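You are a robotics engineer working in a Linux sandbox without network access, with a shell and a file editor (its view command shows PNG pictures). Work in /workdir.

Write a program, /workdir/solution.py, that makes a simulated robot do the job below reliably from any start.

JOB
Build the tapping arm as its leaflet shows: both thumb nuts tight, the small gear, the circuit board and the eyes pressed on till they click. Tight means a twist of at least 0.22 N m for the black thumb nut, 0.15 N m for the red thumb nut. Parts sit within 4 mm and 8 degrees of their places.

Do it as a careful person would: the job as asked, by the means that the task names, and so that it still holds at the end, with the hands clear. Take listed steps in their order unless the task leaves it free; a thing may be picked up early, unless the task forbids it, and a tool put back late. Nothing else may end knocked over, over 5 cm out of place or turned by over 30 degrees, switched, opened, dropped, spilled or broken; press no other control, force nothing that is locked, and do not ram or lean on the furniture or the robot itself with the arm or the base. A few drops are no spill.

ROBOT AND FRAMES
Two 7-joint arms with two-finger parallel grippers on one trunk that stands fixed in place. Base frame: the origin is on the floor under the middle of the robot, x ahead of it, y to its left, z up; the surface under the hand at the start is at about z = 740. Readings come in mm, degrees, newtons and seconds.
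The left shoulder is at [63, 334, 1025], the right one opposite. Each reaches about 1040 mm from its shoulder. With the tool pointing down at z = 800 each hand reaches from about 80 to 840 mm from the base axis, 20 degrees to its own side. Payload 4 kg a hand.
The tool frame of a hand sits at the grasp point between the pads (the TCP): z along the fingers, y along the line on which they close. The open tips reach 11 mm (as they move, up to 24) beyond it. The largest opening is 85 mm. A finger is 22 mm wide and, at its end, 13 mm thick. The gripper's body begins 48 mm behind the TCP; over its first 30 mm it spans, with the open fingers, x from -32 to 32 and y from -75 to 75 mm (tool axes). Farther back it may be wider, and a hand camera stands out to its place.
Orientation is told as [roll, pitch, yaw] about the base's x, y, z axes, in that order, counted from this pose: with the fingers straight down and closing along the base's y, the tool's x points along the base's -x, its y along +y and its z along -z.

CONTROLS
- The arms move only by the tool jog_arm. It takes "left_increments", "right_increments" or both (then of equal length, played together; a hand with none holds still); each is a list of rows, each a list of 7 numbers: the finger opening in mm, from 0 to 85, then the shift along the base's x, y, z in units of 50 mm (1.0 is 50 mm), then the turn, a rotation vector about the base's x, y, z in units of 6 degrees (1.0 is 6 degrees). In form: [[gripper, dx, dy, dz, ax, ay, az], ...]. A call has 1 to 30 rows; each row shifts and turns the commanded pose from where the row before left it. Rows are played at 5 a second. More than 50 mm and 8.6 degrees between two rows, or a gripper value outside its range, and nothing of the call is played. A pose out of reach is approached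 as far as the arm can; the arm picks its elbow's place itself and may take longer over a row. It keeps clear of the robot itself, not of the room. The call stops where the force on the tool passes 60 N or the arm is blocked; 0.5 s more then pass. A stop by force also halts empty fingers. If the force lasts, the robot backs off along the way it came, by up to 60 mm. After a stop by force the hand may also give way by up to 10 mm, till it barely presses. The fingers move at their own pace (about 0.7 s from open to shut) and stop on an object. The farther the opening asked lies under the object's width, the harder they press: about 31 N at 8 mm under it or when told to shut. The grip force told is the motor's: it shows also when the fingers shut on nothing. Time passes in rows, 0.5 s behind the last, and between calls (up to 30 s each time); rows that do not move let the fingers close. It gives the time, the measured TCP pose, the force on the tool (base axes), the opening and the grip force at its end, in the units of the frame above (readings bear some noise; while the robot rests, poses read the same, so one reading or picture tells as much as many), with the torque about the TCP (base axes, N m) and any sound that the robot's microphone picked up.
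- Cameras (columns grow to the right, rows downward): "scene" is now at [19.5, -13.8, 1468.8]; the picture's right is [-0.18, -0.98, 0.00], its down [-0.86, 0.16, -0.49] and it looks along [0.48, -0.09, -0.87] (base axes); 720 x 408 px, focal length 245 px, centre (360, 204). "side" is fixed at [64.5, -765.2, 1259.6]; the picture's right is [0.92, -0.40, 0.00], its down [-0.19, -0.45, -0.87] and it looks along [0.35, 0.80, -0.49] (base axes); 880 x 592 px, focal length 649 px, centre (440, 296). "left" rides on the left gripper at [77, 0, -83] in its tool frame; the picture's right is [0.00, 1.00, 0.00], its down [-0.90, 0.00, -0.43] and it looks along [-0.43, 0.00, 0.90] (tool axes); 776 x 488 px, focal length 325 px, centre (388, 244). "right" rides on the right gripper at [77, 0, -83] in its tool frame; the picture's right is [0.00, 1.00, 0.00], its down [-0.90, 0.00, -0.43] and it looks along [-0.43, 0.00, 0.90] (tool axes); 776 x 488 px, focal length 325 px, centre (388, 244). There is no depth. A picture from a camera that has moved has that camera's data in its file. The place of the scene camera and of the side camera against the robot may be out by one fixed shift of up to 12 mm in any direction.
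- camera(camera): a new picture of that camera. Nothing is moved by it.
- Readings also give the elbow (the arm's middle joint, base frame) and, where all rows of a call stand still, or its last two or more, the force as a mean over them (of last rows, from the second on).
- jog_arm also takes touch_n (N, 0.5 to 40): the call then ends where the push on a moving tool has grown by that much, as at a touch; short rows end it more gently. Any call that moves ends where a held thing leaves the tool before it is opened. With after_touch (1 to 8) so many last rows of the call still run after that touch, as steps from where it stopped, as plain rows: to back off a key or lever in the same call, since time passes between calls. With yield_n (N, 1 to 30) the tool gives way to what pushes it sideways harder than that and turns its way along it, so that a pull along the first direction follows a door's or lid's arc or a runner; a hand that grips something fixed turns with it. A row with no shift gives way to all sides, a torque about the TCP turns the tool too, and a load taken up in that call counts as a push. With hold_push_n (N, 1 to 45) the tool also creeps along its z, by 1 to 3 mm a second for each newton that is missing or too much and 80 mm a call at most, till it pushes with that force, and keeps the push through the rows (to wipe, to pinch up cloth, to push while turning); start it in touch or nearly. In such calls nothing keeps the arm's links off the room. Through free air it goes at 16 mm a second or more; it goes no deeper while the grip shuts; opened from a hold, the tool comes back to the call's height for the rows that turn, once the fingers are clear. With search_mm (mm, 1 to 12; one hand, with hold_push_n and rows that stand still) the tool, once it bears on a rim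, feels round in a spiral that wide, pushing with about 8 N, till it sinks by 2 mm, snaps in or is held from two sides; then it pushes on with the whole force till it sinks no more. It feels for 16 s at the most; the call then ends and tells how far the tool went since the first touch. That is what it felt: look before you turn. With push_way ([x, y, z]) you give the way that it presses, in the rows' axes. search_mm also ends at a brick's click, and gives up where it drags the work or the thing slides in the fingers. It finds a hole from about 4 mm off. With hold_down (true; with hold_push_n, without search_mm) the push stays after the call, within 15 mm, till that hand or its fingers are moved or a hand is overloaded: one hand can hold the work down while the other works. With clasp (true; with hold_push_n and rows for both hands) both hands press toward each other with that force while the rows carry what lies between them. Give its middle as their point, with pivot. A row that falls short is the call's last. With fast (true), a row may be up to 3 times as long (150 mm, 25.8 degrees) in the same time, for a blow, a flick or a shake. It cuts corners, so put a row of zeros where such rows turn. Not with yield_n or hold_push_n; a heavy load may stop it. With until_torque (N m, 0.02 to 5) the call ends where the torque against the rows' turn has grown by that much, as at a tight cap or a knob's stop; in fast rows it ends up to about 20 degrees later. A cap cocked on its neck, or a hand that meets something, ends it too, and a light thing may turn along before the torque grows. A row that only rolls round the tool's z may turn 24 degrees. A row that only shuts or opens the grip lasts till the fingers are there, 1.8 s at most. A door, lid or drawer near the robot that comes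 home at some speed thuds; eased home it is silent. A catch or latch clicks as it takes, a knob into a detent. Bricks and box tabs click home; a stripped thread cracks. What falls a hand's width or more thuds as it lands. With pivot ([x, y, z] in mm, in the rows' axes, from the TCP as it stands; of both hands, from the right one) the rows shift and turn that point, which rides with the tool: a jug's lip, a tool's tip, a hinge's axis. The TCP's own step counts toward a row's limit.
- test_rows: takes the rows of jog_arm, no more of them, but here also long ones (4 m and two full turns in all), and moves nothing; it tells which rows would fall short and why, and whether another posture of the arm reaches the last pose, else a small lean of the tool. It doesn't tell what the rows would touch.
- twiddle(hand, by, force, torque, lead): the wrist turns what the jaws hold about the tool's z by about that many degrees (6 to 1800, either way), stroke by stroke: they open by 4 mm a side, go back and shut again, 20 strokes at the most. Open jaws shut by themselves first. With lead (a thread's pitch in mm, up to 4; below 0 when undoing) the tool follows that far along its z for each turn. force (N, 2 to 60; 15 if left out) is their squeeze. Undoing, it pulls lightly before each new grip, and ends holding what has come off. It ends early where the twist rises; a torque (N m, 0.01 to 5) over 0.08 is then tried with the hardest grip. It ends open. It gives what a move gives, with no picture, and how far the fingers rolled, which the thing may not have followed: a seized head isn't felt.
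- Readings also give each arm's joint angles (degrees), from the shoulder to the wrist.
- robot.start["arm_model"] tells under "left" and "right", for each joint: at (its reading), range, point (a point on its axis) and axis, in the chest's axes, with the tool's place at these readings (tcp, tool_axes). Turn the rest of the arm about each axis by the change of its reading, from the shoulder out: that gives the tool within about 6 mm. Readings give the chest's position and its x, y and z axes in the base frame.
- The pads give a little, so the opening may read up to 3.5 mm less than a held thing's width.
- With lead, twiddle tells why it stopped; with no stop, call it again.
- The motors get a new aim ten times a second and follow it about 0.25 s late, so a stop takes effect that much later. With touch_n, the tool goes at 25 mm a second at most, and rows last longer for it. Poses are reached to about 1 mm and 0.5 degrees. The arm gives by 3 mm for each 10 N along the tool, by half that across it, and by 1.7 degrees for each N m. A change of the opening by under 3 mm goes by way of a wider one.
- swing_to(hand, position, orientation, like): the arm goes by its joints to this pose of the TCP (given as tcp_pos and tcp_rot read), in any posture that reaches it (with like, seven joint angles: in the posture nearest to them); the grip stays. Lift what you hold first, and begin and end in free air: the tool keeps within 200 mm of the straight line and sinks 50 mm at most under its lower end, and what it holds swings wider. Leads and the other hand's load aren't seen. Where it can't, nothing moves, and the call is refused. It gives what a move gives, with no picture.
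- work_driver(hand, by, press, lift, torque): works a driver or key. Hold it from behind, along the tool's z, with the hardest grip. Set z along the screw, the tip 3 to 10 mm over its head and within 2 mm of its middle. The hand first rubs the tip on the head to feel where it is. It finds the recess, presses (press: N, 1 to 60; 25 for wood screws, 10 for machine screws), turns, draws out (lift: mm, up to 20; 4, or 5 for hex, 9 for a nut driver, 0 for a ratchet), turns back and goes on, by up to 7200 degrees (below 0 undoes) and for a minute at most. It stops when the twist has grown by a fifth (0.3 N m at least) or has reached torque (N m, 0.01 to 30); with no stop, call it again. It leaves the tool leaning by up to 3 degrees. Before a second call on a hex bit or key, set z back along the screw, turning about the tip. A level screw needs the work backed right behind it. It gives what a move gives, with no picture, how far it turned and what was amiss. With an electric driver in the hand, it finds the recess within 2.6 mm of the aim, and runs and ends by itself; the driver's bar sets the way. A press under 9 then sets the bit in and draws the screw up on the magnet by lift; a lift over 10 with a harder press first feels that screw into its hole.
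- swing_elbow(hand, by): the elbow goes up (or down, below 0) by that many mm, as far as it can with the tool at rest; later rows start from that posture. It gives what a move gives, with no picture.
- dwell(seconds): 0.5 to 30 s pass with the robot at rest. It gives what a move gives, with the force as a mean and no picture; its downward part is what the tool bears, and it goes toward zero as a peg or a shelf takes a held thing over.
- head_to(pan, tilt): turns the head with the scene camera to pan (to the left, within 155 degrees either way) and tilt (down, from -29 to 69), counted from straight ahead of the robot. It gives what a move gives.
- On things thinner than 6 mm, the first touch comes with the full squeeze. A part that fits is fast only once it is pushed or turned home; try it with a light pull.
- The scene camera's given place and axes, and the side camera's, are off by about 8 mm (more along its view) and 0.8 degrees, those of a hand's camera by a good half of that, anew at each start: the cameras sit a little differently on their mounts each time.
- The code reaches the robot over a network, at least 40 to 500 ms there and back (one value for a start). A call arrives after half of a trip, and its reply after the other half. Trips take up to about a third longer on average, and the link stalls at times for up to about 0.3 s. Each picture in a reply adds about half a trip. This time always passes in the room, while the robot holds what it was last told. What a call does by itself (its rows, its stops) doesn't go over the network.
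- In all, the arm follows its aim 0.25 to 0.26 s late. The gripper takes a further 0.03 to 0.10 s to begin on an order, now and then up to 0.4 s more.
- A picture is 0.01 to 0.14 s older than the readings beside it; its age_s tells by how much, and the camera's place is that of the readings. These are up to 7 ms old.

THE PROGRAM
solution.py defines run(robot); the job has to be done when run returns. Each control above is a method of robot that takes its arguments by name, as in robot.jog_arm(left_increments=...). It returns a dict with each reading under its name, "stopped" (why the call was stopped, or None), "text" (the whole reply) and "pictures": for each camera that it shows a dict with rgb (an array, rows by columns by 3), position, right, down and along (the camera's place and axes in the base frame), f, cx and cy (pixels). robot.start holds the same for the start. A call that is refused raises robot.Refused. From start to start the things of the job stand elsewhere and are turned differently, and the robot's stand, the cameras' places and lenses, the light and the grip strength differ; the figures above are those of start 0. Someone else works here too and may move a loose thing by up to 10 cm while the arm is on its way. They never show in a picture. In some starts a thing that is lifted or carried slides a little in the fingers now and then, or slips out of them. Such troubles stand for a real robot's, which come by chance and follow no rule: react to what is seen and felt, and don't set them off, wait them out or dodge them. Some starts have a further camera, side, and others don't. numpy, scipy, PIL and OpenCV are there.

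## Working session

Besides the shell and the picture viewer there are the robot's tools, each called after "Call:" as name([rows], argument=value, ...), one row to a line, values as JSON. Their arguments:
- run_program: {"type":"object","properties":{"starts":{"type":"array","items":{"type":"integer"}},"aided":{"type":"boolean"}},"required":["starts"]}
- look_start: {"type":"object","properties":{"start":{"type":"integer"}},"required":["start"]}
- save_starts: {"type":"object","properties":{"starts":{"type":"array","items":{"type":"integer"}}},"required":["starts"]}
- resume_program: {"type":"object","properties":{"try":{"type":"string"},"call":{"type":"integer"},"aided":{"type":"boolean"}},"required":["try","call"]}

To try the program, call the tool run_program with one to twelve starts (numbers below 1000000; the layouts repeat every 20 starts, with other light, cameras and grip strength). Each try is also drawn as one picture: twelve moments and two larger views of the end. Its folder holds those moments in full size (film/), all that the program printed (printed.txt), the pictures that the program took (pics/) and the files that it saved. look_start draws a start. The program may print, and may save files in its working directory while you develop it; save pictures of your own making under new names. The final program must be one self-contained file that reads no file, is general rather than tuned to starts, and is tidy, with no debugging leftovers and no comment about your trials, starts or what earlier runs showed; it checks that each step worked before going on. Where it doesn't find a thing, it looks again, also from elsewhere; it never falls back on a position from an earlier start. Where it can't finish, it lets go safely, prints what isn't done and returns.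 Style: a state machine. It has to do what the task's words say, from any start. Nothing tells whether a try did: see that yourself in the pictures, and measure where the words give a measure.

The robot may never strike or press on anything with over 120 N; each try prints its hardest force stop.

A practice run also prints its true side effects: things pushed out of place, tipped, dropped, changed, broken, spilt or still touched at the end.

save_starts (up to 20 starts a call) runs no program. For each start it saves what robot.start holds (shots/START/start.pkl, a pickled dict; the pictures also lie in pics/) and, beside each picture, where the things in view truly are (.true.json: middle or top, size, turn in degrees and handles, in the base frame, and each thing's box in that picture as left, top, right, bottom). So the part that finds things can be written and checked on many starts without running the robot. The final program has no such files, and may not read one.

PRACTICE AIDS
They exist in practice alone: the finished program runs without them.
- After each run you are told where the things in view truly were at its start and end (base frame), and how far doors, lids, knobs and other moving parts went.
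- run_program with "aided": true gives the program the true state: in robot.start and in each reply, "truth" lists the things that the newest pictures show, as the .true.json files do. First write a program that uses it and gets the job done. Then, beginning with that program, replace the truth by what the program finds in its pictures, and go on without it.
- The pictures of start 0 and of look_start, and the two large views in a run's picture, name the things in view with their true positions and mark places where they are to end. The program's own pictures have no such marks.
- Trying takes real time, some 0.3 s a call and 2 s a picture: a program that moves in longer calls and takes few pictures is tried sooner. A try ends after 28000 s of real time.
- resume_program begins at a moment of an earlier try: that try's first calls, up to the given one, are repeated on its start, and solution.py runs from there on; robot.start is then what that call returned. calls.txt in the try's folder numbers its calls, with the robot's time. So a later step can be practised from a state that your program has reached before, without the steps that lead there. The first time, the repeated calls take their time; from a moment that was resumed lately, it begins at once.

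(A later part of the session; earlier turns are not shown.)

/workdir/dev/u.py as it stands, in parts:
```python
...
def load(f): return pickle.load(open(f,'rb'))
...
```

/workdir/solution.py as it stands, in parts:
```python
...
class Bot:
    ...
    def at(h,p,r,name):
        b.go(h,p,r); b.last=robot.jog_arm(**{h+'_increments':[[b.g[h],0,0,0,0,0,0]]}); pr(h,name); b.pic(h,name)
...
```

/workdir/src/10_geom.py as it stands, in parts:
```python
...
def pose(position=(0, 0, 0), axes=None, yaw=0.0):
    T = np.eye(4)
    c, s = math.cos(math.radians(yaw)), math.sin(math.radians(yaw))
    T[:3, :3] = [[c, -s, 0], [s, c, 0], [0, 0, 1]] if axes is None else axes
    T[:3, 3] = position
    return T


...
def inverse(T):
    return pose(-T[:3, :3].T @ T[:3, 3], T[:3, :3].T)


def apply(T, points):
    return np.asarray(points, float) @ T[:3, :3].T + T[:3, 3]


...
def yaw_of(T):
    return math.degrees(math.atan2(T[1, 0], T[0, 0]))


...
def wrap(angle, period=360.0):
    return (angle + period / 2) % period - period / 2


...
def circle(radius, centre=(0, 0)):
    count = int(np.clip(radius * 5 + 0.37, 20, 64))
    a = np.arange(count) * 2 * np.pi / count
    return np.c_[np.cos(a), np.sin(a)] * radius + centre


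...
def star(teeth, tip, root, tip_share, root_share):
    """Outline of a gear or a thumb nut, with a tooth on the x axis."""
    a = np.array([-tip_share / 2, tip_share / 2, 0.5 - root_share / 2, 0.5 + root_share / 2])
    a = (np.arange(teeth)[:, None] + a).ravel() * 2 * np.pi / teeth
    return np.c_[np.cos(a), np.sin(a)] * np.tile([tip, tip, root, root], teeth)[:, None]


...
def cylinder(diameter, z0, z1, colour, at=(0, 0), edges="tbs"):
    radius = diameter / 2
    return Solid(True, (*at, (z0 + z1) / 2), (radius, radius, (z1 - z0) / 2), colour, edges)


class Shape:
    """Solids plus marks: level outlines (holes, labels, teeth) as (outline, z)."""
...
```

View /workdir/dev/t.png

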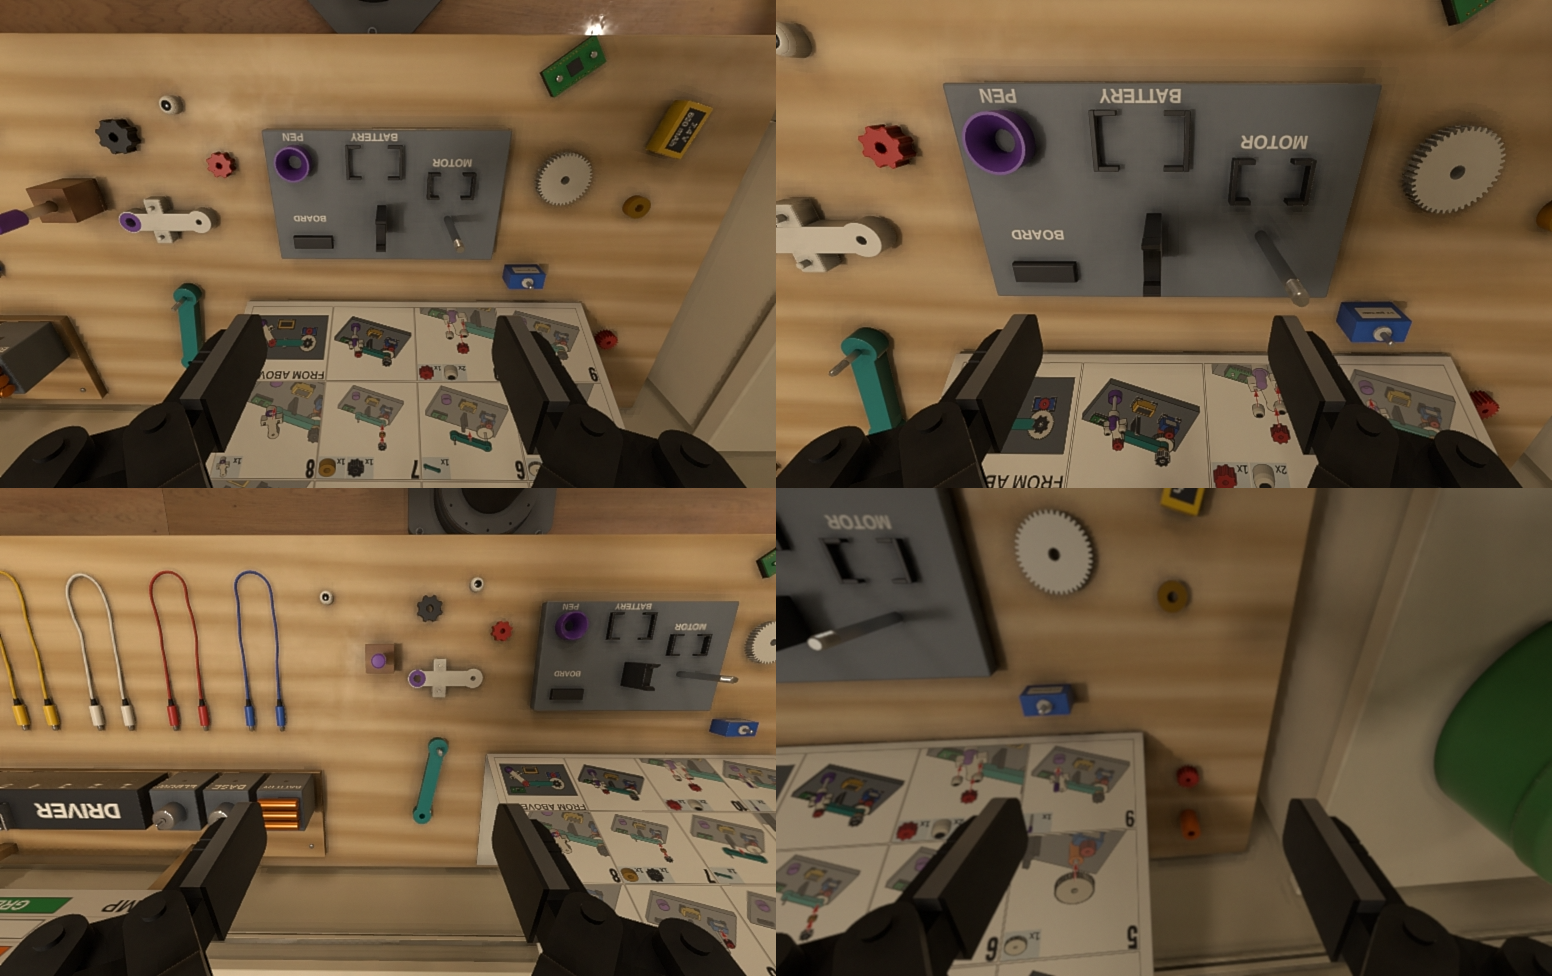

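```bash
cd /workdir; python - <<'E'
import pickle,glob
import numpy as np
for s in (0,4,15):
    d=pickle.load(open(f'shots/{s}/start.pkl','rb'))
    print({k:v for k,v in d.items() if k not in('pictures','text','arm_model','truth')})
d=pickle.load(open('shots/0/start.pkl','rb'))
print(d['arm_model']['right'])
for s in range(20):
    d=pickle.load(open(f'shots/{s}/start.pkl','rb')); print(s,d['chest position'],d['left_joint angles'],d['right_joint angles'])
E
grep -m3 -A1 touch runs/005_start14/printed.txt; grep -m2 STOP runs/005_start14/printed.txt; tail -3 runs/005_start14/calls.txt; cat dev/room.py
```

```text
{'stopped': None, 'clock': 0.0, 'left_tcp_pos': [508.7, 366.4, 1073.2], 'left_tcp_rot': [0.0, -0.1, 0.0], 'left_ft_force': [-0.3, -0.1, 0.6], 'left_torque': [0.01, -0.04, 0.02], 'left_width': 85.4, 'left_finger_force': 0.0, 'left_joint angles': [36.0, 28.5, 67.8, 79.6, -26.2, 88.8, -150.4], 'left_elbow': [231.3, 214.2, 1393.2], 'right_tcp_pos': [452.0, -84.3, 1096.7], 'right_tcp_rot': [0.0, 0.0, 0.0], 'right_ft_force': [-0.1, 0.9, -1.5], 'right_torque': [0.03, -0.01, -0.02], 'right_width': 85.3, 'right_finger_force': 0.0, 'right_joint angles': [20.5, 21.9, -18.0, 71.0, 6.6, 88.1, 142.4], 'right_elbow': [205.8, -281.4, 1418.7], 'chest position': [0.1, -0.3, 1024.8], 'chest axes': [[1.0, 0.0, 0.0], [0.0, 1.0, 0.0], [0.0, 0.0, 1.0]], 'head pan, tilt': [-10.3, 60.8]}
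{'stopped': None, 'clock': 0.0, 'left_tcp_pos': [460.7, 288.4, 1090.8], 'left_tcp_rot': [0.0, 0.0, 0.1], 'left_ft_force': [0.0, -0.2, 0.2], 'left_torque': [0.02, 0.03, 0.03], 'left_width': 85.5, 'left_finger_force': 0.0, 'left_joint angles': [134.4, -43.7, 77.9, 85.6, 43.6, 101.5, 129.9], 'left_elbow': [266.2, 528.4, 1334.3], 'right_tcp_pos': [440.4, -132.0, 1063.8], 'right_tcp_rot': [0.0, 0.0, 0.1], 'right_ft_force': [0.0, -0.4, -0.1], 'right_torque': [-0.02, 0.0, 0.02], 'right_width': 85.3, 'right_finger_force': 0.0, 'right_joint angles': [0.6, 20.6, -38.7, 82.7, 12.8, 81.2, 140.6], 'right_elbow': [205.1, -334.0, 1421.1], 'chest position': [-0.0, -0.1, 1024.8], 'chest axes': [[1.0, 0.0004, 0.0], [-0.0004, 1.0, 0.0], [0.0, 0.0, 1.0]], 'head pan, tilt': [-6.4, 56.5]}
{'stopped': None, 'clock': 0.0, 'left_tcp_pos': [505.4, 199.4, 1012.5], 'left_tcp_rot': [0.0, 0.0, 0.0], 'left_ft_force': [0.1, -0.5, -0.3], 'left_torque': [-0.03, 0.01, 0.01], 'left_width': 85.3, 'left_finger_force': 0.1, 'left_joint angles': [-6.1, 26.8, -34.8, 83.0, 15.5, 74.9, 150.2], 'left_elbow': [245.2, 356.9, 1403.7], 'right_tcp_pos': [516.8, -167.6, 1033.7], 'right_tcp_rot': [0.0, 0.0, 0.0], 'right_ft_force': [0.0, 0.0, -0.4], 'right_torque': [0.0, -0.01, 0.02], 'right_width': 85.3, 'right_finger_force': 0.2, 'right_joint angles': [-6.6, 31.5, -45.4, 75.6, 22.1, 81.8, 142.5], 'right_elbow': [272.8, -364.0, 1385.2], 'chest position': [0.0, -0.1, 1025.0], 'chest axes': [[1.0, 0.0, 0.0], [0.0, 1.0, 0.0], [0.0, 0.0, 1.0]], 'head pan, tilt': [-2.5, 48.3]}
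{'at': [20.52, 21.86, -18.03, 71.05, 6.62, 88.08, 142.44], 'range': [[-175.0, 175.0], [-126.0, 126.0], [-175.0, 175.0], [2.0, 145.0], [-175.0, 175.0], [-117.0, 117.0], [-175.0, 175.0]], 'point': [[60.0, -330.0, -128.4], [61.9, -335.0, 0.0], [137.5, -313.5, 195.3], [207.0, -281.0, 391.2], [368.3, -149.0, 385.0], [452.1, -84.4, 381.4], [452.0, -84.2, 214.0]], 'axis': [[0.0, 0.0, 1.0], [-0.3506, 0.9365, 0.0], [-0.3487, -0.1305, -0.9281], [-0.6024, 0.7898, 0.1153], [-0.7923, -0.6092, 0.0335], [-0.6096, 0.7927, 0.0], [0.0, 0.0, 1.0]], 'slides': [False, False, False, False, False, False, False], 'tcp': [452.0, -84.2, 71.9], 'tool_axes': [[-1.0, 0.0, 0.0], [0.0, 1.0, 0.0], [0.0, 0.0, -1.0]]}
0 [0.1, -0.3, 1024.8] [36.0, 28.5, 67.8, 79.6, -26.2, 88.8, -150.4] [20.5, 21.9, -18.0, 71.0, 6.6, 88.1, 142.4]
1 [-0.1, -0.0, 1025.0] [-15.9, 25.7, -46.1, 80.8, 18.4, 81.2, 149.9] [-0.9, 20.6, -40.7, 81.6, 13.4, 82.7, 140.3]
2 [-0.0, -0.1, 1024.7] [18.1, 26.7, 60.9, 82.2, -23.2, 84.4, -137.6] [47.7, 21.5, 0.5, 71.8, -0.2, 86.7, 132.7]
3 [-0.0, -0.1, 1024.8] [-0.5, 29.7, -35.7, 74.0, 17.0, 81.5, 145.9] [-16.5, 30.0, -52.1, 81.8, 23.6, 79.5, 143.9]
4 [-0.0, -0.1, 1024.8] [134.4, -43.7, 77.9, 85.6, 43.6, 101.5, 129.9] [0.6, 20.6, -38.7, 82.7, 12.8, 81.2, 140.6]
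5 [-0.1, 0.1, 1024.9] [-45.7, 25.3, -74.0, 86.6, 24.3, 86.3, 151.7] [1.4, 20.9, -37.9, 83.3, 12.8, 80.1, 140.4]
6 [-0.0, 0.0, 1024.8] [-32.3, 10.2, -57.1, 89.2, 8.6, 85.2, 154.9] [-7.5, 18.1, -44.4, 83.3, 12.6, 83.6, 143.2]
7 [0.1, 0.0, 1024.8] [-10.2, 31.9, -48.6, 79.0, 23.8, 79.6, 141.7] [-33.1, 20.9, -73.0, 88.8, 20.0, 85.1, 139.5]
8 [0.1, -0.2, 1024.7] [-25.6, 25.2, -52.0, 89.6, 20.3, 75.1, 151.0] [-19.3, 36.8, -55.3, 82.7, 30.5, 76.2, 142.2]
9 [-0.0, -0.1, 1024.8] [12.0, 15.7, 32.2, 77.9, -8.3, 88.8, -160.6] [37.8, 17.0, -6.6, 85.4, 2.0, 77.7, 135.5]
10 [-0.2, -0.1, 1024.9] [-5.7, 26.0, -35.7, 77.7, 15.0, 80.9, 150.4] [-8.1, 18.3, -44.2, 86.7, 12.8, 80.2, 143.2]
11 [-0.0, -0.1, 1024.9] [-42.4, 29.8, -73.1, 93.0, 29.0, 79.0, 145.6] [-4.7, 30.3, -41.0, 76.2, 19.6, 80.5, 144.6]
12 [-0.1, 0.1, 1024.9] [-11.3, 22.7, -32.0, 90.7, 12.5, 70.2, 157.0] [-33.3, 33.6, -74.2, 84.5, 32.3, 86.0, 139.5]
13 [0.1, 0.1, 1024.7] [-26.0, 19.7, -47.9, 82.6, 14.6, 84.1, 158.3] [-9.2, 30.0, -46.5, 75.9, 21.5, 82.9, 144.1]
14 [0.1, 0.0, 1024.6] [8.2, 14.5, 30.8, 92.1, -7.6, 75.4, -156.3] [44.3, 17.0, 0.9, 76.6, -0.3, 86.4, 136.6]
15 [0.0, -0.1, 1025.0] [-6.1, 26.8, -34.8, 83.0, 15.5, 74.9, 150.2] [-6.6, 31.5, -45.4, 75.6, 22.1, 81.8, 142.5]
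16 [0.1, 0.0, 1024.9] [-43.2, 33.0, -72.4, 84.5, 31.4, 85.1, 150.9] [18.2, 22.9, -21.2, 77.2, 8.2, 81.4, 140.9]
17 [-0.0, -0.2, 1024.8] [-4.7, 14.8, -36.2, 85.6, 8.8, 82.4, 148.3] [-13.7, 15.4, -46.2, 87.4, 11.2, 81.9, 146.9]
18 [0.2, -0.2, 1024.8] [31.5, 28.2, 54.7, 87.2, -23.4, 76.7, -154.7] [15.8, 25.7, -26.9, 80.3, 11.6, 76.7, 136.9]
19 [-0.1, -0.1, 1024.8] [-8.0, 18.6, -46.3, 80.7, 13.3, 86.3, 142.3] [-25.1, 17.8, -62.2, 84.5, 15.7, 87.0, 143.2]
touch 85 234.2 [334.5, -269.8, 750.8] [0.0, -0.2, -0.3] [-0.2, 0.9, 1.0] 85.2 [-18.5, 43.6, -42.7, 136.7, 75.2, 29.0, 91.3] stopped in row 27 (right hand): the force on the tool change
  dw 235.3 [334.5, -269.9, 750.9] [0.0, -0.2, -0.4] [0.1, -0.3, -0.2] 85.2 [-18.5, 43.6, -42.7, 136.7, 75.2, 29.0, 91.2] 
touch 70 242.4 [334.8, -270.1, 756.4] [0.0, 0.2, 0.2] [-0.2, 0.5, 0.8] 70.7 [-19.4, 43.0, -44.0, 136.2, 71.9, 29.9, 95.0] stopped in row 22 (right hand): the force on the tool change
  dw 243.6 [334.9, -270.0, 756.4] [0.0, 0.2, 0.2] [0.0, 0.3, 1.0] 70.7 [-19.4, 43.0, -44.0, 136.2, 71.9, 29.9, 95.0] 
touch 55 250.3 [334.8, -270.1, 759.9] [0.0, 0.0, 0.2] [-0.3, -0.7, -0.1] 55.1 [-19.8, 42.4, -44.4, 136.2, 70.9, 30.0, 95.9] stopped in row 17 (right hand): the force on the tool change
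  dw 251.4 [335.0, -270.0, 759.9] [0.0, 0.0, 0.2] [0.5, 0.4, -1.3] 55.1 [-19.8, 42.3, -44.4, 136.2, 70.9, 30.0, 95.9] 
250 288.0 s camera
251 291.1 s jog_arm
252 291.2 s camera
from fitparts import *
def ortho(v,z,box,s=0.8):
    m=np.array([M5[f'{v.hand}m{i}'] for i in range(6)])
    Y,Xx=np.meshgrid(np.arange(box[3],box[2],-1/s),np.arange(box[1],box[0],-1/s))
    uv=v.project(np.stack([Xx,Y,Y*0+z],-1),m).astype(np.float32)
    im=gam(cv2.remap(v.rgb,uv,None,cv2.INTER_CUBIC),.7)
    for y in range(box[2],box[3],100): p=int((box[3]-y)*s); cv2.line(im,(p,0),(p,8),(255,255,0)); cv2.putText(im,str(y),(p-15,22),0,.45,(255,255,0))
    for x in range(box[0],box[1],100): p=int((box[1]-x)*s); cv2.line(im,(0,p),(8,p),(255,255,0)); cv2.putText(im,str(x),(10,p+4),0,.45,(255,255,0))
    return im
if __name__=='__main__':
    L=lambda n:LV(n,'005_start14')
    sheet([gam(np.ascontiguousarray(L(n).rgb[::-1,::-1])) for n in ('L_room_1','L_room_3','R_room_1','R_room_2')],2,'dev/t.png')
    sheet([ortho(L('L_room_1'),740,(200,900,0,900)),ortho(L('R_room_1'),740,(200,900,-900,0))],2,'dev/t2.png')
```

```bash
cd /workdir; grep -h STOP runs/004_start3/printed.txt | sort | uniq | head -5; python - <<'E'
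import pickle
d=pickle.load(open('runs/005_start14/R_base_0.pkl','rb')); print(d['read']); print({k:v for k,v in d['pic'].items() if k!='rgb'})
E
ls -la --time-style=full-iso runs/005_start14 | head -8
```

```text
STOP stopped in row 1 (left hand): the force on the tool passed its limit at 61 N (the readings are from after the stop); the commanded pose is now the measured one
STOP stopped in row 1 (left hand): the force on the tool passed its limit at 63 N (the readings are from after the stop); the commanded pose is now the measured one
STOP stopped in row 1 (left hand): the force on the tool passed its limit at 67 N (the readings are from after the stop); the commanded pose is now the measured one
STOP stopped in row 10 (right hand): the arm was blocked (hand on something outside); the commanded pose is now the measured one
STOP stopped in row 3 (left hand): the arm was blocked (forearm on something outside); the commanded pose is now the measured one
{'stopped': None, 'text': 'taken', 'taken': ''}
{'position': array([ 353.5,   39.4, 1083.1]), 'right': array([-8.0e-04,  1.0e+00,  2.1e-03]), 'down': array([ 9.020e-01, -3.000e-04,  4.317e-01]), 'along': array([ 0.4317,  0.0023, -0.902 ]), 'f': 324.9, 'cx': 388.0, 'cy': 244.0, 'age_s': 0.031}
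total 83508
drwxr-xr-x 4 agent agent    4096 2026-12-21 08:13:37.538891745 +0000 .
drwxr-xr-x 6 agent agent    4096 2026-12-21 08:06:59.142878014 +0000 ..
-rw-r--r-- 1 agent agent 1136642 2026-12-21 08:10:10.918149765 +0000 L_base_0.pkl
-rw-r--r-- 1 agent agent 1136642 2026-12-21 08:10:15.054624965 +0000 L_base_1.pkl
-rw-r--r-- 1 agent agent 1136642 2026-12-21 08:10:47.414133609 +0000 L_base_10.pkl
-rw-r--r-- 1 agent agent 1136642 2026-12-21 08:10:19.224072080 +0000 L_base_2.pkl
-rw-r--r-- 1 agent agent 1136642 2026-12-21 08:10:23.925043887 +0000 L_base_3.pkl
```

```bash
cd /workdir; cat > src/20_kit.py <<'E'


# --------------------------------------------------------------------------
# The kit and the workplace. Every shape stands on z = 0 of its own frame.
# --------------------------------------------------------------------------

TABLE = 740.0
PLATE = 18.0
POST, FORK, ELBOW, CUP = (-65, 20), (5, 20), (45, 20), (90, -40)
MOTOR_BAY, BATTERY_BAY, SOCKET = (-65, -17), (12, -40), (80, 48)
POST_TOP = 92.0


def cradle(at, length, width, gap, top, wall=2.7):
    stub = (length - gap) / 2
    ends = [box(wall, width + 2 * wall, PLATE, top, "black", (at[0] + s * (length + wall) / 2, at[1]))
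            for s in (-1, 1)]
    return ends + [box(stub, wall, PLATE, top, "black",
                       (at[0] + s * (gap + stub) / 2, at[1] + r * (width + wall) / 2))
                   for s in (-1, 1) for r in (-1, 1)]


BASE = Shape([
    box(240, 140, 0, 17.4, "grey", edges="t"),
    cylinder(8, PLATE, 89, "steel", POST, "s"), cylinder(6, 89, POST_TOP, "steel", POST, ""),
    box(9.3, 31.5, PLATE, 57.4, "black", FORK),
    *(box(9.3, 4.7, 57.4, 66, "black", (FORK[0], FORK[1] + s * 13.4)) for s in (-1, 1)),
    box(43, 14, PLATE, 21.5, "black", SOCKET), cylinder(32, PLATE, 33, "purple", CUP),
    *cradle(MOTOR_BAY, 42, 22, 23, 25.5), *cradle(BATTERY_BAY, 50, 28, 26.5, 24.7)], step=2.0)

LEAFLET = Shape([box(197 - front, 420, 0, min(265, (front + 6) / 0.545), "white", (front / 2, 0))
                 for front in range(0, 150, 6)])

BLOCK = Shape([box(36, 36, 0, 40, "brown")], [(circle(6), 40)])

# What stands round the bench, seen from the bench's near left corner.
BENCH_DEPTH = 486
SURROUNDINGS = Shape([
    box(430, 600, 0, 88, "white", (255, 324)), cylinder(206, 0, 188, "green", (245, 200)),
    box(430, 300, 0, 340, "white", (255, 520)), box(180, 700, 0, 92, "black", (396, -1146)),
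    box(180, 600, 0, 112, "black", (396, -1186)), box(60, 600, 0, 520, "white", (460, -1236)),
    box(230, 600, 0, 10, "black", (148, -1146)), box(100, 2600, 0, 900, "white", (BENCH_DEPTH + 50, -400))])


class Grip:
    """Jaws `width` apart at `point`, closing along `across` (None: any way),
    their tips `floor` above the part's underside."""

    def __init__(self, width, floor, across=None, point=(0, 0)):
        self.width, self.floor, self.across, self.point = width, floor, across, np.array(point, float)


class Kind:
    """A sort of part. It looks the same after a turn by `period` (0: any turn)."""

    def __init__(self, shape, period, grips):
        self.shape, self.period, self.grips = shape, period, grips


def washer(diameter, height, hole, colour, floor):
    shape = Shape([cylinder(diameter, 0, height, colour)], [(circle(hole), height)], 1.0)
    return Kind(shape, 0, [Grip(diameter, floor)])


def toothed(outline, height, hole, colour, floor):
    radii = np.hypot(*outline.T)
    marks = [(outline, height), (circle(hole), height)]
    shape = Shape([cylinder(radii.max() + radii.min(), 0, height, colour, edges="")], marks, 1.0)
    return Kind(shape, 0, [Grip(2 * radii.max() - 0.5, floor)])


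KINDS = {
    "motor": Kind(Shape([box(40, 20, 0, 25, "blue"), cylinder(12, 25, 27, "steel", edges="t"),
                         cylinder(5, 27, 39, "steel", edges="ts")], step=1.0),
                  180, [Grip(40, 10, 0), Grip(20, 10, 90)]),
    "battery": Kind(Shape([box(48, 26, 0, 19, "yellow"), box(38, 18, 18.9, 19.1, "black", edges="t")], step=1.0),
                    180, [Grip(26, 8.5, 90), Grip(48, 8.5, 0)]),
    "board": Kind(Shape([box(50, 26, 0, 8.3, "green"), box(12, 12, 8.3, 9.7, "black", edges="t"),
                         *(cylinder(5, 8.3, 12, "white", (s * 16, 0), "") for s in (-1, 1))], step=1.0),
                  180, [Grip(26, 2, 90), Grip(50, 2, 0)]),
    "small gear": toothed(star(18, 10.5, 8.5, 0.2, 0.3), 13, 2.4, "red", 3),
    "spacer": washer(21, 29, 4.4, "orange", 14),
    "big gear": toothed(star(40, 25.5, 23, 0.25, 0.3), 10, 4.4, "white", 2),
    "upper arm": Kind(Shape([box(110, 20, 0, 13, "teal"), *(cylinder(28, 0, 13, "teal", (s * 55, 0)) for s in (-1, 1)),
                             cylinder(6, 13, 38, "steel", (55, 0), "s")], [(circle(4.6, (-55, 0)), 13)], 1.0),
                      360, [Grip(20, 2, 90, (-12, 0)), Grip(20, 2, 90, (-27, 0))]),
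    "ring": washer(24, 9, 4.4, "brass", 2),
    "black nut": toothed(star(8, 17, 13.9, 0.23, 0.37), 14, 4.4, "black", 3),
    "forearm": Kind(Shape([box(75, 20, 0, 14, "white"), cylinder(26, 0, 14, "white", (-37.5, 0)),
                           cylinder(25, 0, 14, "white", (37.5, 0)), box(18, 52, 0, 13, "white", (7.5, 0)),
                           cylinder(22.4, 13.9, 14.1, "purple", (37.5, 0), "t"),
                           *(cylinder(4.5, 13, 20, "steel", (7.5, s * 17), "") for s in (-1, 1))],
                          [(circle(3.4, (-37.5, 0)), 14), (circle(5.5, (37.5, 0)), 14)], 1.0),
                    360, [Grip(52, 2, 90, (7.5, 0)), Grip(20, 2, 90, (-14.5, 0))]),
    "tapper": Kind(Shape([cylinder(16, 66, 90, "purple"), cylinder(10, 0, 66, "steel", edges="s")], step=1.0),
                   0, [Grip(16, 70)]),
    "red nut": toothed(star(8, 13, 10.7, 0.22, 0.34), 12, 3.4, "red", 3),
    "eye": Kind(Shape([cylinder(17, 0, 8, "white", edges="bs"), cylinder(13, 8, 12.5, "white", edges=""),
                       cylinder(9.4, 12.5, 13.4, "black", edges="t")], step=1.0), 0, [Grip(17, 2.5)]),
}
E
cat > src/30_space.py <<'E'


# --------------------------------------------------------------------------
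# Where a hand can be. A stance is (x, y, z, yaw, lean): the fingers close along
# a level line and lean about it.
# --------------------------------------------------------------------------

SIDES = {"left": 1, "right": -1}
UPPER_ARM, LOWER_ARM, HAND_LENGTH = 421.0, 314.0, 309.5
MARGINS = (1.5, 3, 5, 8, 12, 20)
UP = np.array([0, 0, 1.0, 0, 0])


def tool_axes(stances):
    stances = np.asarray(stances, float)
    turns = Rotation.from_euler("yz", stances[..., [4, 3]], degrees=True)
    return turns.as_matrix() * [-1, 1, -1]


def tool_pose(stance):
    return pose(stance[:3], tool_axes(stance))


def stance_of(tool, near_yaw):
    yaw = near_yaw + wrap(math.degrees(math.atan2(-tool[0, 1], tool[1, 1])) - near_yaw)
    return np.r_[tool[:3, 3], yaw, math.degrees(math.atan2(tool[2, 0], -tool[2, 2]))]


def tip_reach(opening):
    """How far the finger tips stand beyond the TCP."""
    return math.sqrt(57.0 ** 2 - (opening / 2 - 5.7) ** 2) - 32.65


def skin(xs, ys, zs, step):
    axes = [np.linspace(a, b, max(2, math.ceil((b - a) / step) + 1)) for a, b in (xs, ys, zs)]
    grid = np.stack(np.meshgrid(*axes), -1).reshape(-1, 3)
    return grid[((grid == grid.min(0)) | (grid == grid.max(0))).any(1)]


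def finger_boxes(opening):
    reach, half = tip_reach(opening), opening / 2
    one = [((-11, 11), (half, half + 14), (reach - 38, reach)),
           ((-20, 20), (half + 2, half + 30), (reach - 60, reach - 36)),
           ((-14, 14), (max(half + 30, 45), max(half + 34, 72)), (-80, -18))]
    return one + [(xs, (-ys[1], -ys[0]), zs) for xs, ys, zs in one]


HAND_BOXES = [((-32, 32), (-45, 45), (-80, -48)), ((-60, -35), (-30, 30), (-105, -70)),
              ((55, 105), (-20, 20), (-108, -62)), ((30, 85), (-47, 47), (-150, -122))]
WRIST = np.vstack([np.c_[circle(46), np.full(64, z)][::3] for z in range(-80, -370, -20)])


@functools.lru_cache(None)
def hand_points(opening):
    """Points on the hand (tool frame), and which of them are on the finger ends."""
    boxes = finger_boxes(opening)
    points = np.vstack([skin(*b, 4 if k % 3 == 0 else 7) for k, b in enumerate(boxes)]
                       + [skin(*b, 9) for b in HAND_BOXES] + [WRIST])
    return points, points[:, 2] > tip_reach(opening) - 35


def shoulder_of(side):
    return np.array([60.0, 330.0 * SIDES[side], 1025.0])


def wrist_from_shoulder(side, stances):
    stances = np.asarray(stances, float)
    return stances[..., :3] - HAND_LENGTH * tool_axes(stances)[..., 2] - shoulder_of(side)


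def twist_of(side, stances):
    """Roll of the last joint with the elbow up; its stops lie near 0 and 360."""
    way = wrist_from_shoulder(side, stances)
    return np.asarray(stances)[..., 3] - np.degrees(np.arctan2(way[..., 1], way[..., 0]))


def unwound(side, stances):
    """The same stances, with the yaw counted so that it lies between the stops."""
    stances = np.array(stances, float)
    stances[..., 3] -= 360 * (twist_of(side, stances) // 360)
    return stances


def strain(side, stances, slack=0.0):
    """0 for easy stances, more toward the arm's limits, infinite beyond them."""
    way = wrist_from_shoulder(side, stances)
    span, spare = np.linalg.norm(way, axis=-1), 180 - np.abs(twist_of(side, stances) - 180)
    cost = (np.clip((330 - span) / 75, 0, None) ** 2 + np.clip((span - 670) / 55, 0, None) ** 2
            + np.clip((45 - spare) / 35, 0, None) ** 2)
    possible = (span > 257 - slack) & (span < 727 + slack / 2) & (spare > 18 - 2 * slack) & (way[..., 0] > 40)
    return np.where(possible, cost, np.inf)


class Relief:
    """The heights of all that stands on and round the bench, a cell to the mm."""

    CORNER, SIZE = np.array([-100, -1000]), np.array([1400, 2000])

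    def __init__(self, bodies):
        corners = [apply(T, solid.corners()) for shape, T in bodies for solid in shape.solids]
        self.patches = sorted(((c[:, 2].max(), c[:, :2]) for c in corners), key=lambda patch: patch[0])
        self.grown = {}

    def heights(self, points, margin):
        """The highest thing within `margin` of each point, seen from above."""
        if margin not in self.grown:
            cells = np.zeros(self.SIZE[::-1], np.uint16)
            for top, outline in self.patches:
                wide = (outline[:, None] + margin * circle(1.0)).reshape(-1, 2) - self.CORNER
                cv2.fillConvexPoly(cells, cv2.convexHull(np.rint(wide).astype(np.int32)), int(top * 10))
            self.grown[margin] = cells
        cell = np.clip((points[..., :2] - self.CORNER + 0.5).astype(int), 0, self.SIZE - 1)
        return self.grown[margin][cell[..., 1], cell[..., 0]] / 10

    def clearance(self, stances, opening, load=None, margins=MARGINS):
        """For each stance the widest of the margins that hand and load keep."""
        stances = np.atleast_2d(stances)
        local, on_finger = hand_points(round(opening))
        if load is not None:
            local, on_finger = np.vstack([local, load]), np.r_[on_finger, np.zeros(len(load), bool)]
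        points = local @ tool_axes(stances).transpose(0, 2, 1) + stances[:, None, :3]
        widest = np.zeros(len(stances))
        open_ = np.flatnonzero((points[..., 2] - np.where(on_finger, 0.5, 6)).min(1) > TABLE)
        for margin in margins:
            gap = np.where(on_finger, 0.5, min(margin, 10))
            open_ = open_[(points[open_, :, 2] - gap > self.heights(points[open_], margin)).all(1)]
            widest[open_] = margin
        return widest


def between(a, b, step=15.0):
    count = math.ceil(max(np.linalg.norm((b - a)[:3]), 1.8 * abs(b[3] - a[3]), 3 * abs(b[4] - a[4])) / step)
    return np.linspace(a, b, count + 2)


def at_height(stance, z):
    return np.r_[stance[:2], z, stance[3:]]


def find_route(side, start, goal, relief, opening, load=None, lowest=0.0):
    """Stances up, across and down to the goal that keep clear of everything, or None."""
    middle = (start + goal) / 2
    nearer = shoulder_of(side)[0] + 260
    bends = [[]] + [[np.r_[middle[0] - back, middle[1:]]] for back in (70, 140, -70)]
    bends += [[np.r_[max(nearer, s[0] - back), s[1:]] for s in (start, goal)] for back in (100, 200)]
    bends += [[np.r_[start[:3], goal[3:]]], [np.r_[goal[:3], start[3:]]]]
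    bends += [[np.r_[x, s[1:]], np.r_[x, s[1:3], goal[3:]], np.r_[x, goal[1:]]]
              for s in (start, middle) for x in (nearer + 40, nearer + 140, nearer + 260)]
    floor = max(min(start[2], goal[2]), lowest)
    options = [(rise + 45 * k ** 0.5, floor + rise, bend) for k, bend in enumerate(bends)
               for rise in (0, 20, 40, 65, 90, 120, 160, 220, 290)]
    for margin in (20, 8, 3):
        for _, z, bend in sorted(options, key=lambda option: option[0]):
            legs = [at_height(start, max(z, start[2])), *(at_height(b, z) for b in bend),
                    at_height(goal, max(z, goal[2]))]
            stances = np.vstack([between(a, b) for a, b in zip(legs, legs[1:])])
            if not np.isfinite(strain(side, stances, slack=5)).all():
                continue
            if all(relief.clearance(part, opening, load, (margin,)).all() for part in (stances[::4], stances)):
                return legs + [goal]
    return None
E
cat > src/00_head.py <<'E'
import functools
import itertools
import math

import cv2
import numpy as np
from scipy.spatial.transform import Rotation
E
```

```text
(no output)
```

```bash
cd /workdir; sed -i 's/360, \[Grip(20, 2, 90, (-12, 0)), Grip(20, 2, 90, (-27, 0))\]),/360, [Grip(20, 2, 90, (-27, 0)), Grip(20, 2, 90, (-8, 0))]),/; s/360, \[Grip(52, 2, 90, (7.5, 0)), Grip(20, 2, 90, (-14.5, 0))\]),/360, [Grip(20, 2, 90, (-15.4, 0)), Grip(52, 2, 90, (7.5, 0))]),/' src/20_kit.py
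cat > src/35_plan.py <<'E'


# --------------------------------------------------------------------------
# Choosing a hand and a grasp
# --------------------------------------------------------------------------

LEANS = (0, 8, -8, 16, -16, 24, -24, 32, 40)
PLAY_AT_PICK, PLAY_AT_PLACE = 12.0, 8.0
CRAMP = {0: np.inf, 1.5: 6.0, 3: 2.5, 5: 1.2, 8: 0.6, 12: 0.25, 20: 0.0}


@dataclasses.dataclass
class Grasp:
    cost: float
    side: str
    grip: Grip
    pick: np.ndarray
    place: np.ndarray


def grip_stance(grip, T, yaw, lean):
    """The stance in which the jaws hold the upright part at T."""
    a = math.radians(lean)
    pinch = apply(T, [*grip.point, grip.floor + 11 * abs(math.sin(a)) + 12 * math.cos(a)])
    along = tool_axes([0, 0, 0, yaw, lean])[:, 2]
    return np.r_[pinch - (tip_reach(grip.width) - 12) * along, yaw, lean]


def grip_options(side, grip, T, lean, relief, play):
    """Stances for this grip, and what each costs."""
    if grip.across is None:
        yaws = yaw_of(T) + np.arange(0, 360, 15)
    else:
        yaws = yaw_of(T) + grip.across + np.array([-90, 90])
    stances = unwound(side, [grip_stance(grip, T, yaw, lean) for yaw in yaws])
    cost = strain(side, stances) + strain(side, stances + 55 * UP)
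    easy = np.isfinite(cost)
    if easy.any():
        cost[easy] += [CRAMP[m] for m in relief.clearance(stances[easy], grip.width + play)]
    return stances, cost


def grasps(kind, source, target, before, after, leans=LEANS, sides=SIDES):
    """All ways to carry a part from `source` to `target`, the best first.
    `before` and `after` are the reliefs at the pick and at the place."""
    found = []
    for side, (rank, grip), lean in itertools.product(sides, enumerate(kind.grips), leans):
        picks, pick_cost = grip_options(side, grip, source, lean, before, PLAY_AT_PICK)
        if not np.isfinite(pick_cost).any():
            continue
        places, place_cost = grip_options(side, grip, target, lean, after, PLAY_AT_PLACE)
        cost = pick_cost[:, None] + place_cost + np.abs(picks[:, None, 3] - places[:, 3]) / 400
        if kind.period == 360:
            cost[0, 1] = cost[1, 0] = np.inf
        cost += abs(lean) / 10 + 0.5 * rank + max(0, -SIDES[side] * source[1, 3]) / 120
        for i, j in zip(*np.unravel_index(np.argsort(cost, None)[:3], cost.shape)):
            if np.isfinite(cost[i, j]):
                found.append(Grasp(cost[i, j], side, grip, picks[i], places[j]))
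    return sorted(found, key=lambda grasp: grasp.cost)
E
sed -i 's/^import functools/import dataclasses\nimport functools/' src/00_head.py
cat > dev/world.py <<'E'
import sys; sys.path.insert(0,'dev')
from u import *
import json,time
def src(upto=99):
    return ''.join(open(f).read() for f in sorted(glob.glob('src/*.py')) if int(os.path.basename(f)[:2])<=upto)
NAMES={'arm base':'base','blue motor':'motor','yellow battery':'battery','orange spacer':'spacer','big white gear':'big gear','teal upper arm':'upper arm','brass ring':'ring','white forearm':'forearm','purple tapper':'tapper','small red gear':'small gear','green circuit board':'board','black thumb nut':'black nut','red thumb nut':'red nut','googly eye':'eye'}
def truth(s):
    T={}
    for f in sorted(glob.glob(f'shots/{s%20}/pics/*.true.json')):
        for t in json.load(open(f))['things']: T[(t['name'],tuple(t['centre']))]=t
    out={}; e=0
    for (n,c),t in sorted(T.items()):
        n=NAMES.get(n,n.split()[-1])
        if n=='eye': e+=1; n=f'eye {e}'
        out[n]=(c[0],c[1],t['foot_top_z'][0],t['yaw'])
    return out
E
cat > dev/offplan.py <<'E'
from world import *
exec(src(35))
SEQ=[('battery',(*BATTERY_BAY,18),0),('motor',(*MOTOR_BAY,18),0),('board',(*SOCKET,21.5),0),('small gear',(*MOTOR_BAY,45),0),('spacer',(*POST,18),0),('big gear',(*POST,47),0),('upper arm',(-10,20,57),0),('ring',(*POST,70),0),('black nut',(*POST,79),0),
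('forearm',(67.5,-10,70),-53.13),('tapper',(*CUP,18),0),('red nut',(*ELBOW,84),0),('eye 1',(72+13.6,-16+10.2,83),0),('eye 2',(72-13.6,-16-10.2,83),0)]
for s in map(int,sys.argv[1:]):
    t0=time.time(); tr=truth(s); P={n:pose(v[:3],yaw=v[3]) for n,v in tr.items()}
    Tx,Ty=tr['tapper'][:2]; K=lambda n:KINDS[n.rstrip(' 12')]
    lf=P.get('leaflet',pose((Tx+237,Ty+330,740),yaw=-90)); 
    fixed=[(SURROUNDINGS,pose((Tx-150,Ty+710,740))),(BASE,P['base']),(LEAFLET,lf@pose(yaw=90)),(BLOCK,pose((Tx,Ty,740)))]
    out=[]
    for n,at,yw in SEQ:
        tgt=P['base']@pose(at,yaw=yw); others=fixed+[(K(m).shape,P[m]) for m,_,_ in SEQ if m!=n]
        G=grasps(K(n),P[n],tgt,Relief(others+[(K(n).shape,P[n])]),Relief(others+[(K(n).shape,tgt)]),leans=(0,) if 'nut' in n else LEANS)
        r='NONE'
        for g in G[:4]:
            load=apply(inverse(tool_pose(g.pick))@P[n],K(n).shape.corners)
            rt=find_route(g.side,g.pick+55*UP,at_height(g.place,max(g.place[2]+20,740+130 if at[2]>40 or n in('spacer','tapper') else 0)),Relief(others),g.grip.width,load)
            if rt: r=f'{g.side[0]}{g.cost:.1f} l{g.pick[4]:.0f} z{rt[0][2]-740:.0f}/{len(rt)}'; break
            r='NOROUTE'
        out.append(f'{n}:{r}'); P[n]=tgt
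    print(s,'%.0fs'%(time.time()-t0),' | '.join(out))
E
python dev/offplan.py $(seq 0 19)
```

```text
0 13s battery:l4.3 l0 z133/3 | motor:l5.2 l0 z136/3 | board:l3.8 l0 z132/3 | small gear:l3.8 l0 z82/3 | spacer:l3.8 l0 z158/3 | big gear:l5.3 l-8 z119/3 | upper arm:r5.4 l0 z201/3 | ring:l3.7 l0 z121/3 | black nut:l4.9 l0 z146/3 | forearm:r7.9 l0 z143/3 | tapper:r3.7 l0 z197/3 | red nut:NONE | eye 1:r4.0 l0 z147/3 | eye 2:r3.8 l0 z147/3
1 11s battery:l7.3 l-16 z135/5 | motor:r9.2 l40 z92/3 | board:l3.8 l0 z107/3 | small gear:l3.7 l0 z82/3 | spacer:l3.7 l0 z158/3 | big gear:l3.7 l0 z98/3 | upper arm:r3.7 l0 z121/3 | ring:l3.7 l0 z146/3 | black nut:r2.4 l0 z146/3 | forearm:r9.1 l0 z143/3 | tapper:r3.7 l0 z197/3 | red nut:r3.7 l0 z147/3 | eye 1:r3.7 l0 z147/3 | eye 2:r3.7 l0 z147/3
2 13s battery:l7.9 l0 z88/3 | motor:l7.3 l0 z136/3 | board:l8.6 l0 z81/3 | small gear:l4.4 l0 z82/3 | spacer:l3.7 l0 z158/3 | big gear:l3.7 l0 z98/4 | upper arm:r5.8 l0 z146/3 | ring:l3.7 l0 z121/3 | black nut:r2.4 l0 z146/3 | forearm:r6.4 l8 z144/3 | tapper:r3.7 l0 z197/3 | red nut:l3.7 l0 z147/3 | eye 1:r3.8 l0 z147/3 | eye 2:r3.7 l0 z147/3
3 11s battery:l5.9 l0 z85/3 | motor:r5.5 l0 z91/3 | board:l3.7 l0 z132/3 | small gear:l4.5 l-8 z83/5 | spacer:l5.6 l-16 z160/3 | big gear:l3.7 l0 z118/3 | upper arm:r5.0 l0 z121/3 | ring:l3.7 l0 z121/3 | black nut:r4.0 l0 z146/3 | forearm:r10.4 l-8 z144/3 | tapper:r3.7 l0 z197/3 | red nut:NONE | eye 1:r3.8 l0 z147/3 | eye 2:r5.5 l16 z149/3
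4 11s battery:l7.4 l-24 z138/3 | motor:NONE | board:l3.7 l0 z132/3 | small gear:l3.7 l0 z102/3 | spacer:l3.7 l0 z158/3 | big gear:l3.7 l0 z118/3 | upper arm:l5.4 l0 z146/3 | ring:l3.7 l0 z121/5 | black nut:r2.4 l0 z146/3 | forearm:r8.1 l0 z118/3 | tapper:r3.7 l0 z197/3 | red nut:r3.7 l0 z147/3 | eye 1:r3.7 l0 z147/3 | eye 2:r3.7 l0 z147/3
5 11s battery:l4.2 l0 z85/3 | motor:l3.9 l0 z88/4 | board:l5.3 l0 z132/3 | small gear:l5.4 l-16 z84/3 | spacer:l3.7 l0 z158/3 | big gear:l4.5 l8 z119/3 | upper arm:r5.1 l0 z121/3 | ring:l3.7 l0 z121/3 | black nut:r2.4 l0 z121/3 | forearm:r11.1 l16 z148/3 | tapper:r3.7 l0 z197/3 | red nut:NONE | eye 1:r3.7 l0 z147/3 | eye 2:r3.7 l0 z147/4
6 11s battery:l7.8 l0 z85/4 | motor:l9.4 l0 z88/5 | board:l8.1 l8 z134/3 | small gear:l3.7 l0 z82/3 | spacer:l4.5 l0 z158/3 | big gear:l3.9 l0 z118/3 | upper arm:r5.2 l0 z121/3 | ring:l3.7 l0 z146/3 | black nut:r3.7 l0 z121/3 | forearm:r9.1 l0 z143/3 | tapper:r3.7 l0 z197/3 | red nut:r3.7 l0 z147/3 | eye 1:r3.9 l0 z147/3 | eye 2:r4.9 l-8 z148/3
7 12s battery:l4.3 l0 z85/4 | motor:l5.1 l0 z91/3 | board:l6.1 l-16 z157/5 | small gear:l3.7 l0 z82/4 | spacer:r4.4 l0 z158/3 | big gear:l3.7 l0 z118/3 | upper arm:r3.7 l0 z121/3 | ring:l3.7 l0 z121/3 | black nut:r2.4 l0 z146/3 | forearm:r9.3 l0 z143/3 | tapper:r3.7 l0 z197/3 | red nut:r3.7 l0 z147/3 | eye 1:r4.9 l-8 z148/3 | eye 2:r3.8 l0 z147/3
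8 10s battery:l9.1 l0 z133/3 | motor:l5.2 l0 z88/3 | board:NONE | small gear:l3.8 l0 z122/3 | spacer:l3.7 l0 z158/3 | big gear:l3.7 l0 z118/3 | upper arm:NONE | ring:l3.8 l0 z121/3 | black nut:r2.5 l0 z146/3 | forearm:r9.2 l0 z118/3 | tapper:r3.7 l0 z197/3 | red nut:r3.8 l0 z147/3 | eye 1:r3.9 l0 z147/3 | eye 2:r3.7 l0 z147/3
9 12s battery:l5.6 l0 z85/3 | motor:l4.0 l0 z136/3 | board:l4.4 l0 z107/3 | small gear:l3.7 l0 z82/3 | spacer:l3.7 l0 z158/3 | big gear:l3.7 l0 z118/3 | upper arm:r4.7 l0 z146/4 | ring:l3.9 l0 z121/3 | black nut:r2.4 l0 z146/3 | forearm:r9.3 l0 z118/3 | tapper:r3.7 l0 z197/3 | red nut:r3.7 l0 z147/3 | eye 1:r3.7 l0 z147/3 | eye 2:r3.7 l0 z147/3
10 11s battery:l4.2 l0 z85/3 | motor:l5.0 l0 z136/3 | board:l4.2 l0 z81/3 | small gear:l3.7 l0 z122/3 | spacer:r3.7 l0 z158/3 | big gear:l3.7 l0 z118/3 | upper arm:r7.9 l24 z149/3 | ring:l3.7 l0 z121/3 | black nut:r2.5 l0 z121/3 | forearm:r8.0 l0 z118/3 | tapper:r3.7 l0 z197/3 | red nut:r3.8 l0 z147/3 | eye 1:r3.7 l0 z147/3 | eye 2:r4.5 l8 z148/3
11 13s battery:l9.0 l-16 z112/3 | motor:r9.4 l0 z88/3 | board:l6.9 l32 z110/5 | small gear:l3.7 l0 z82/3 | spacer:l5.5 l-16 z160/3 | big gear:l3.7 l0 z118/3 | upper arm:r8.5 l0 z121/3 | ring:l4.6 l-8 z147/3 | black nut:r2.6 l0 z146/3 | forearm:r8.4 l24 z145/3 | tapper:r3.7 l0 z197/3 | red nut:l7.6 l0 z147/3 | eye 1:r5.7 l-16 z149/3 | eye 2:r3.7 l0 z147/3
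12 12s battery:l7.8 l0 z85/3 | motor:l7.4 l0 z88/4 | board:l9.4 l8 z134/3 | small gear:l3.7 l0 z82/3 | spacer:l3.8 l0 z158/3 | big gear:l3.7 l0 z118/3 | upper arm:r8.7 l0 z121/4 | ring:l3.7 l0 z121/3 | black nut:r7.2 l0 z121/3 | forearm:r4.3 l0 z143/3 | tapper:r3.7 l0 z197/3 | red nut:r3.7 l0 z147/3 | eye 1:r3.7 l0 z147/3 | eye 2:r3.8 l0 z147/3
13 12s battery:l9.0 l0 z85/4 | motor:l7.2 l0 z88/3 | board:l6.2 l24 z110/3 | small gear:l3.7 l0 z82/3 | spacer:l3.7 l0 z158/3 | big gear:l3.7 l0 z118/3 | upper arm:r9.6 l16 z173/3 | ring:l3.7 l0 z121/3 | black nut:r3.7 l0 z146/3 | forearm:r6.4 l8 z144/3 | tapper:r3.7 l0 z197/3 | red nut:r3.7 l0 z147/3 | eye 1:r3.7 l0 z147/3 | eye 2:r4.5 l-8 z148/5
14 12s battery:l5.7 l0 z88/3 | motor:l5.3 l16 z138/3 | board:l4.0 l0 z107/3 | small gear:l3.7 l0 z202/3 | spacer:l4.0 l0 z158/4 | big gear:l3.7 l0 z118/3 | upper arm:NONE | ring:l3.7 l0 z121/3 | black nut:r2.4 l0 z146/3 | forearm:r7.8 l0 z143/3 | tapper:r3.7 l0 z197/3 | red nut:r3.7 l0 z147/3 | eye 1:r3.7 l0 z147/3 | eye 2:r3.7 l0 z147/3
15 9s battery:l11.4 l24 z135/3 | motor:l7.5 l0 z88/3 | board:NONE | small gear:l6.1 l24 z150/3 | spacer:l4.7 l8 z159/3 | big gear:l4.8 l8 z119/3 | upper arm:r12.2 l24 z174/4 | ring:l4.7 l8 z147/3 | black nut:NONE | forearm:r9.2 l0 z143/3 | tapper:r3.7 l0 z197/3 | red nut:r4.7 l0 z147/3 | eye 1:r4.6 l8 z148/3 | eye 2:r3.8 l0 z147/3
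16 13s battery:l7.8 l0 z88/3 | motor:l8.0 l0 z136/3 | board:l7.4 l0 z81/3 | small gear:l3.7 l0 z82/3 | spacer:l3.7 l0 z158/3 | big gear:l3.7 l0 z98/3 | upper arm:r8.8 l0 z146/3 | ring:l3.8 l0 z146/3 | black nut:r2.4 l0 z121/3 | forearm:r4.4 l0 z143/3 | tapper:r3.7 l0 z222/3 | red nut:r3.7 l0 z147/3 | eye 1:r3.7 l0 z147/3 | eye 2:r3.7 l0 z147/3
17 11s battery:l7.7 l0 z85/3 | motor:l5.2 l0 z91/3 | board:l9.3 l-8 z159/4 | small gear:l3.7 l0 z82/3 | spacer:r3.7 l0 z158/3 | big gear:l3.7 l0 z118/3 | upper arm:r5.1 l8 z147/3 | ring:l3.7 l0 z121/3 | black nut:r3.6 l0 z121/3 | forearm:r9.2 l0 z143/3 | tapper:r3.7 l0 z197/3 | red nut:r3.7 l0 z147/3 | eye 1:r3.7 l0 z147/3 | eye 2:r3.7 l0 z147/3
18 11s battery:l4.4 l0 z85/3 | motor:l8.7 l0 z88/3 | board:l8.5 l16 z132/3 | small gear:l5.4 l-16 z149/4 | spacer:l3.7 l0 z158/3 | big gear:l3.7 l0 z118/3 | upper arm:r9.9 l8 z147/3 | ring:l3.7 l0 z171/3 | black nut:l2.4 l0 z121/3 | forearm:r9.8 l-8 z144/3 | tapper:r3.7 l0 z197/3 | red nut:r3.7 l0 z147/3 | eye 1:r3.7 l0 z147/3 | eye 2:r3.7 l0 z147/3
19 12s battery:l7.8 l0 z133/3 | motor:l7.4 l0 z91/3 | board:l4.6 l8 z134/3 | small gear:l3.7 l0 z82/3 | spacer:l3.7 l0 z158/3 | big gear:l3.7 l0 z168/3 | upper arm:r7.3 l0 z201/3 | ring:l3.7 l0 z121/3 | black nut:r3.7 l0 z121/3 | forearm:l14.6 l16 z145/3 | tapper:r3.7 l0 z197/3 | red nut:r3.7 l0 z147/3 | eye 1:r4.5 l0 z147/3 | eye 2:r4.4 l0 z147/3
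```

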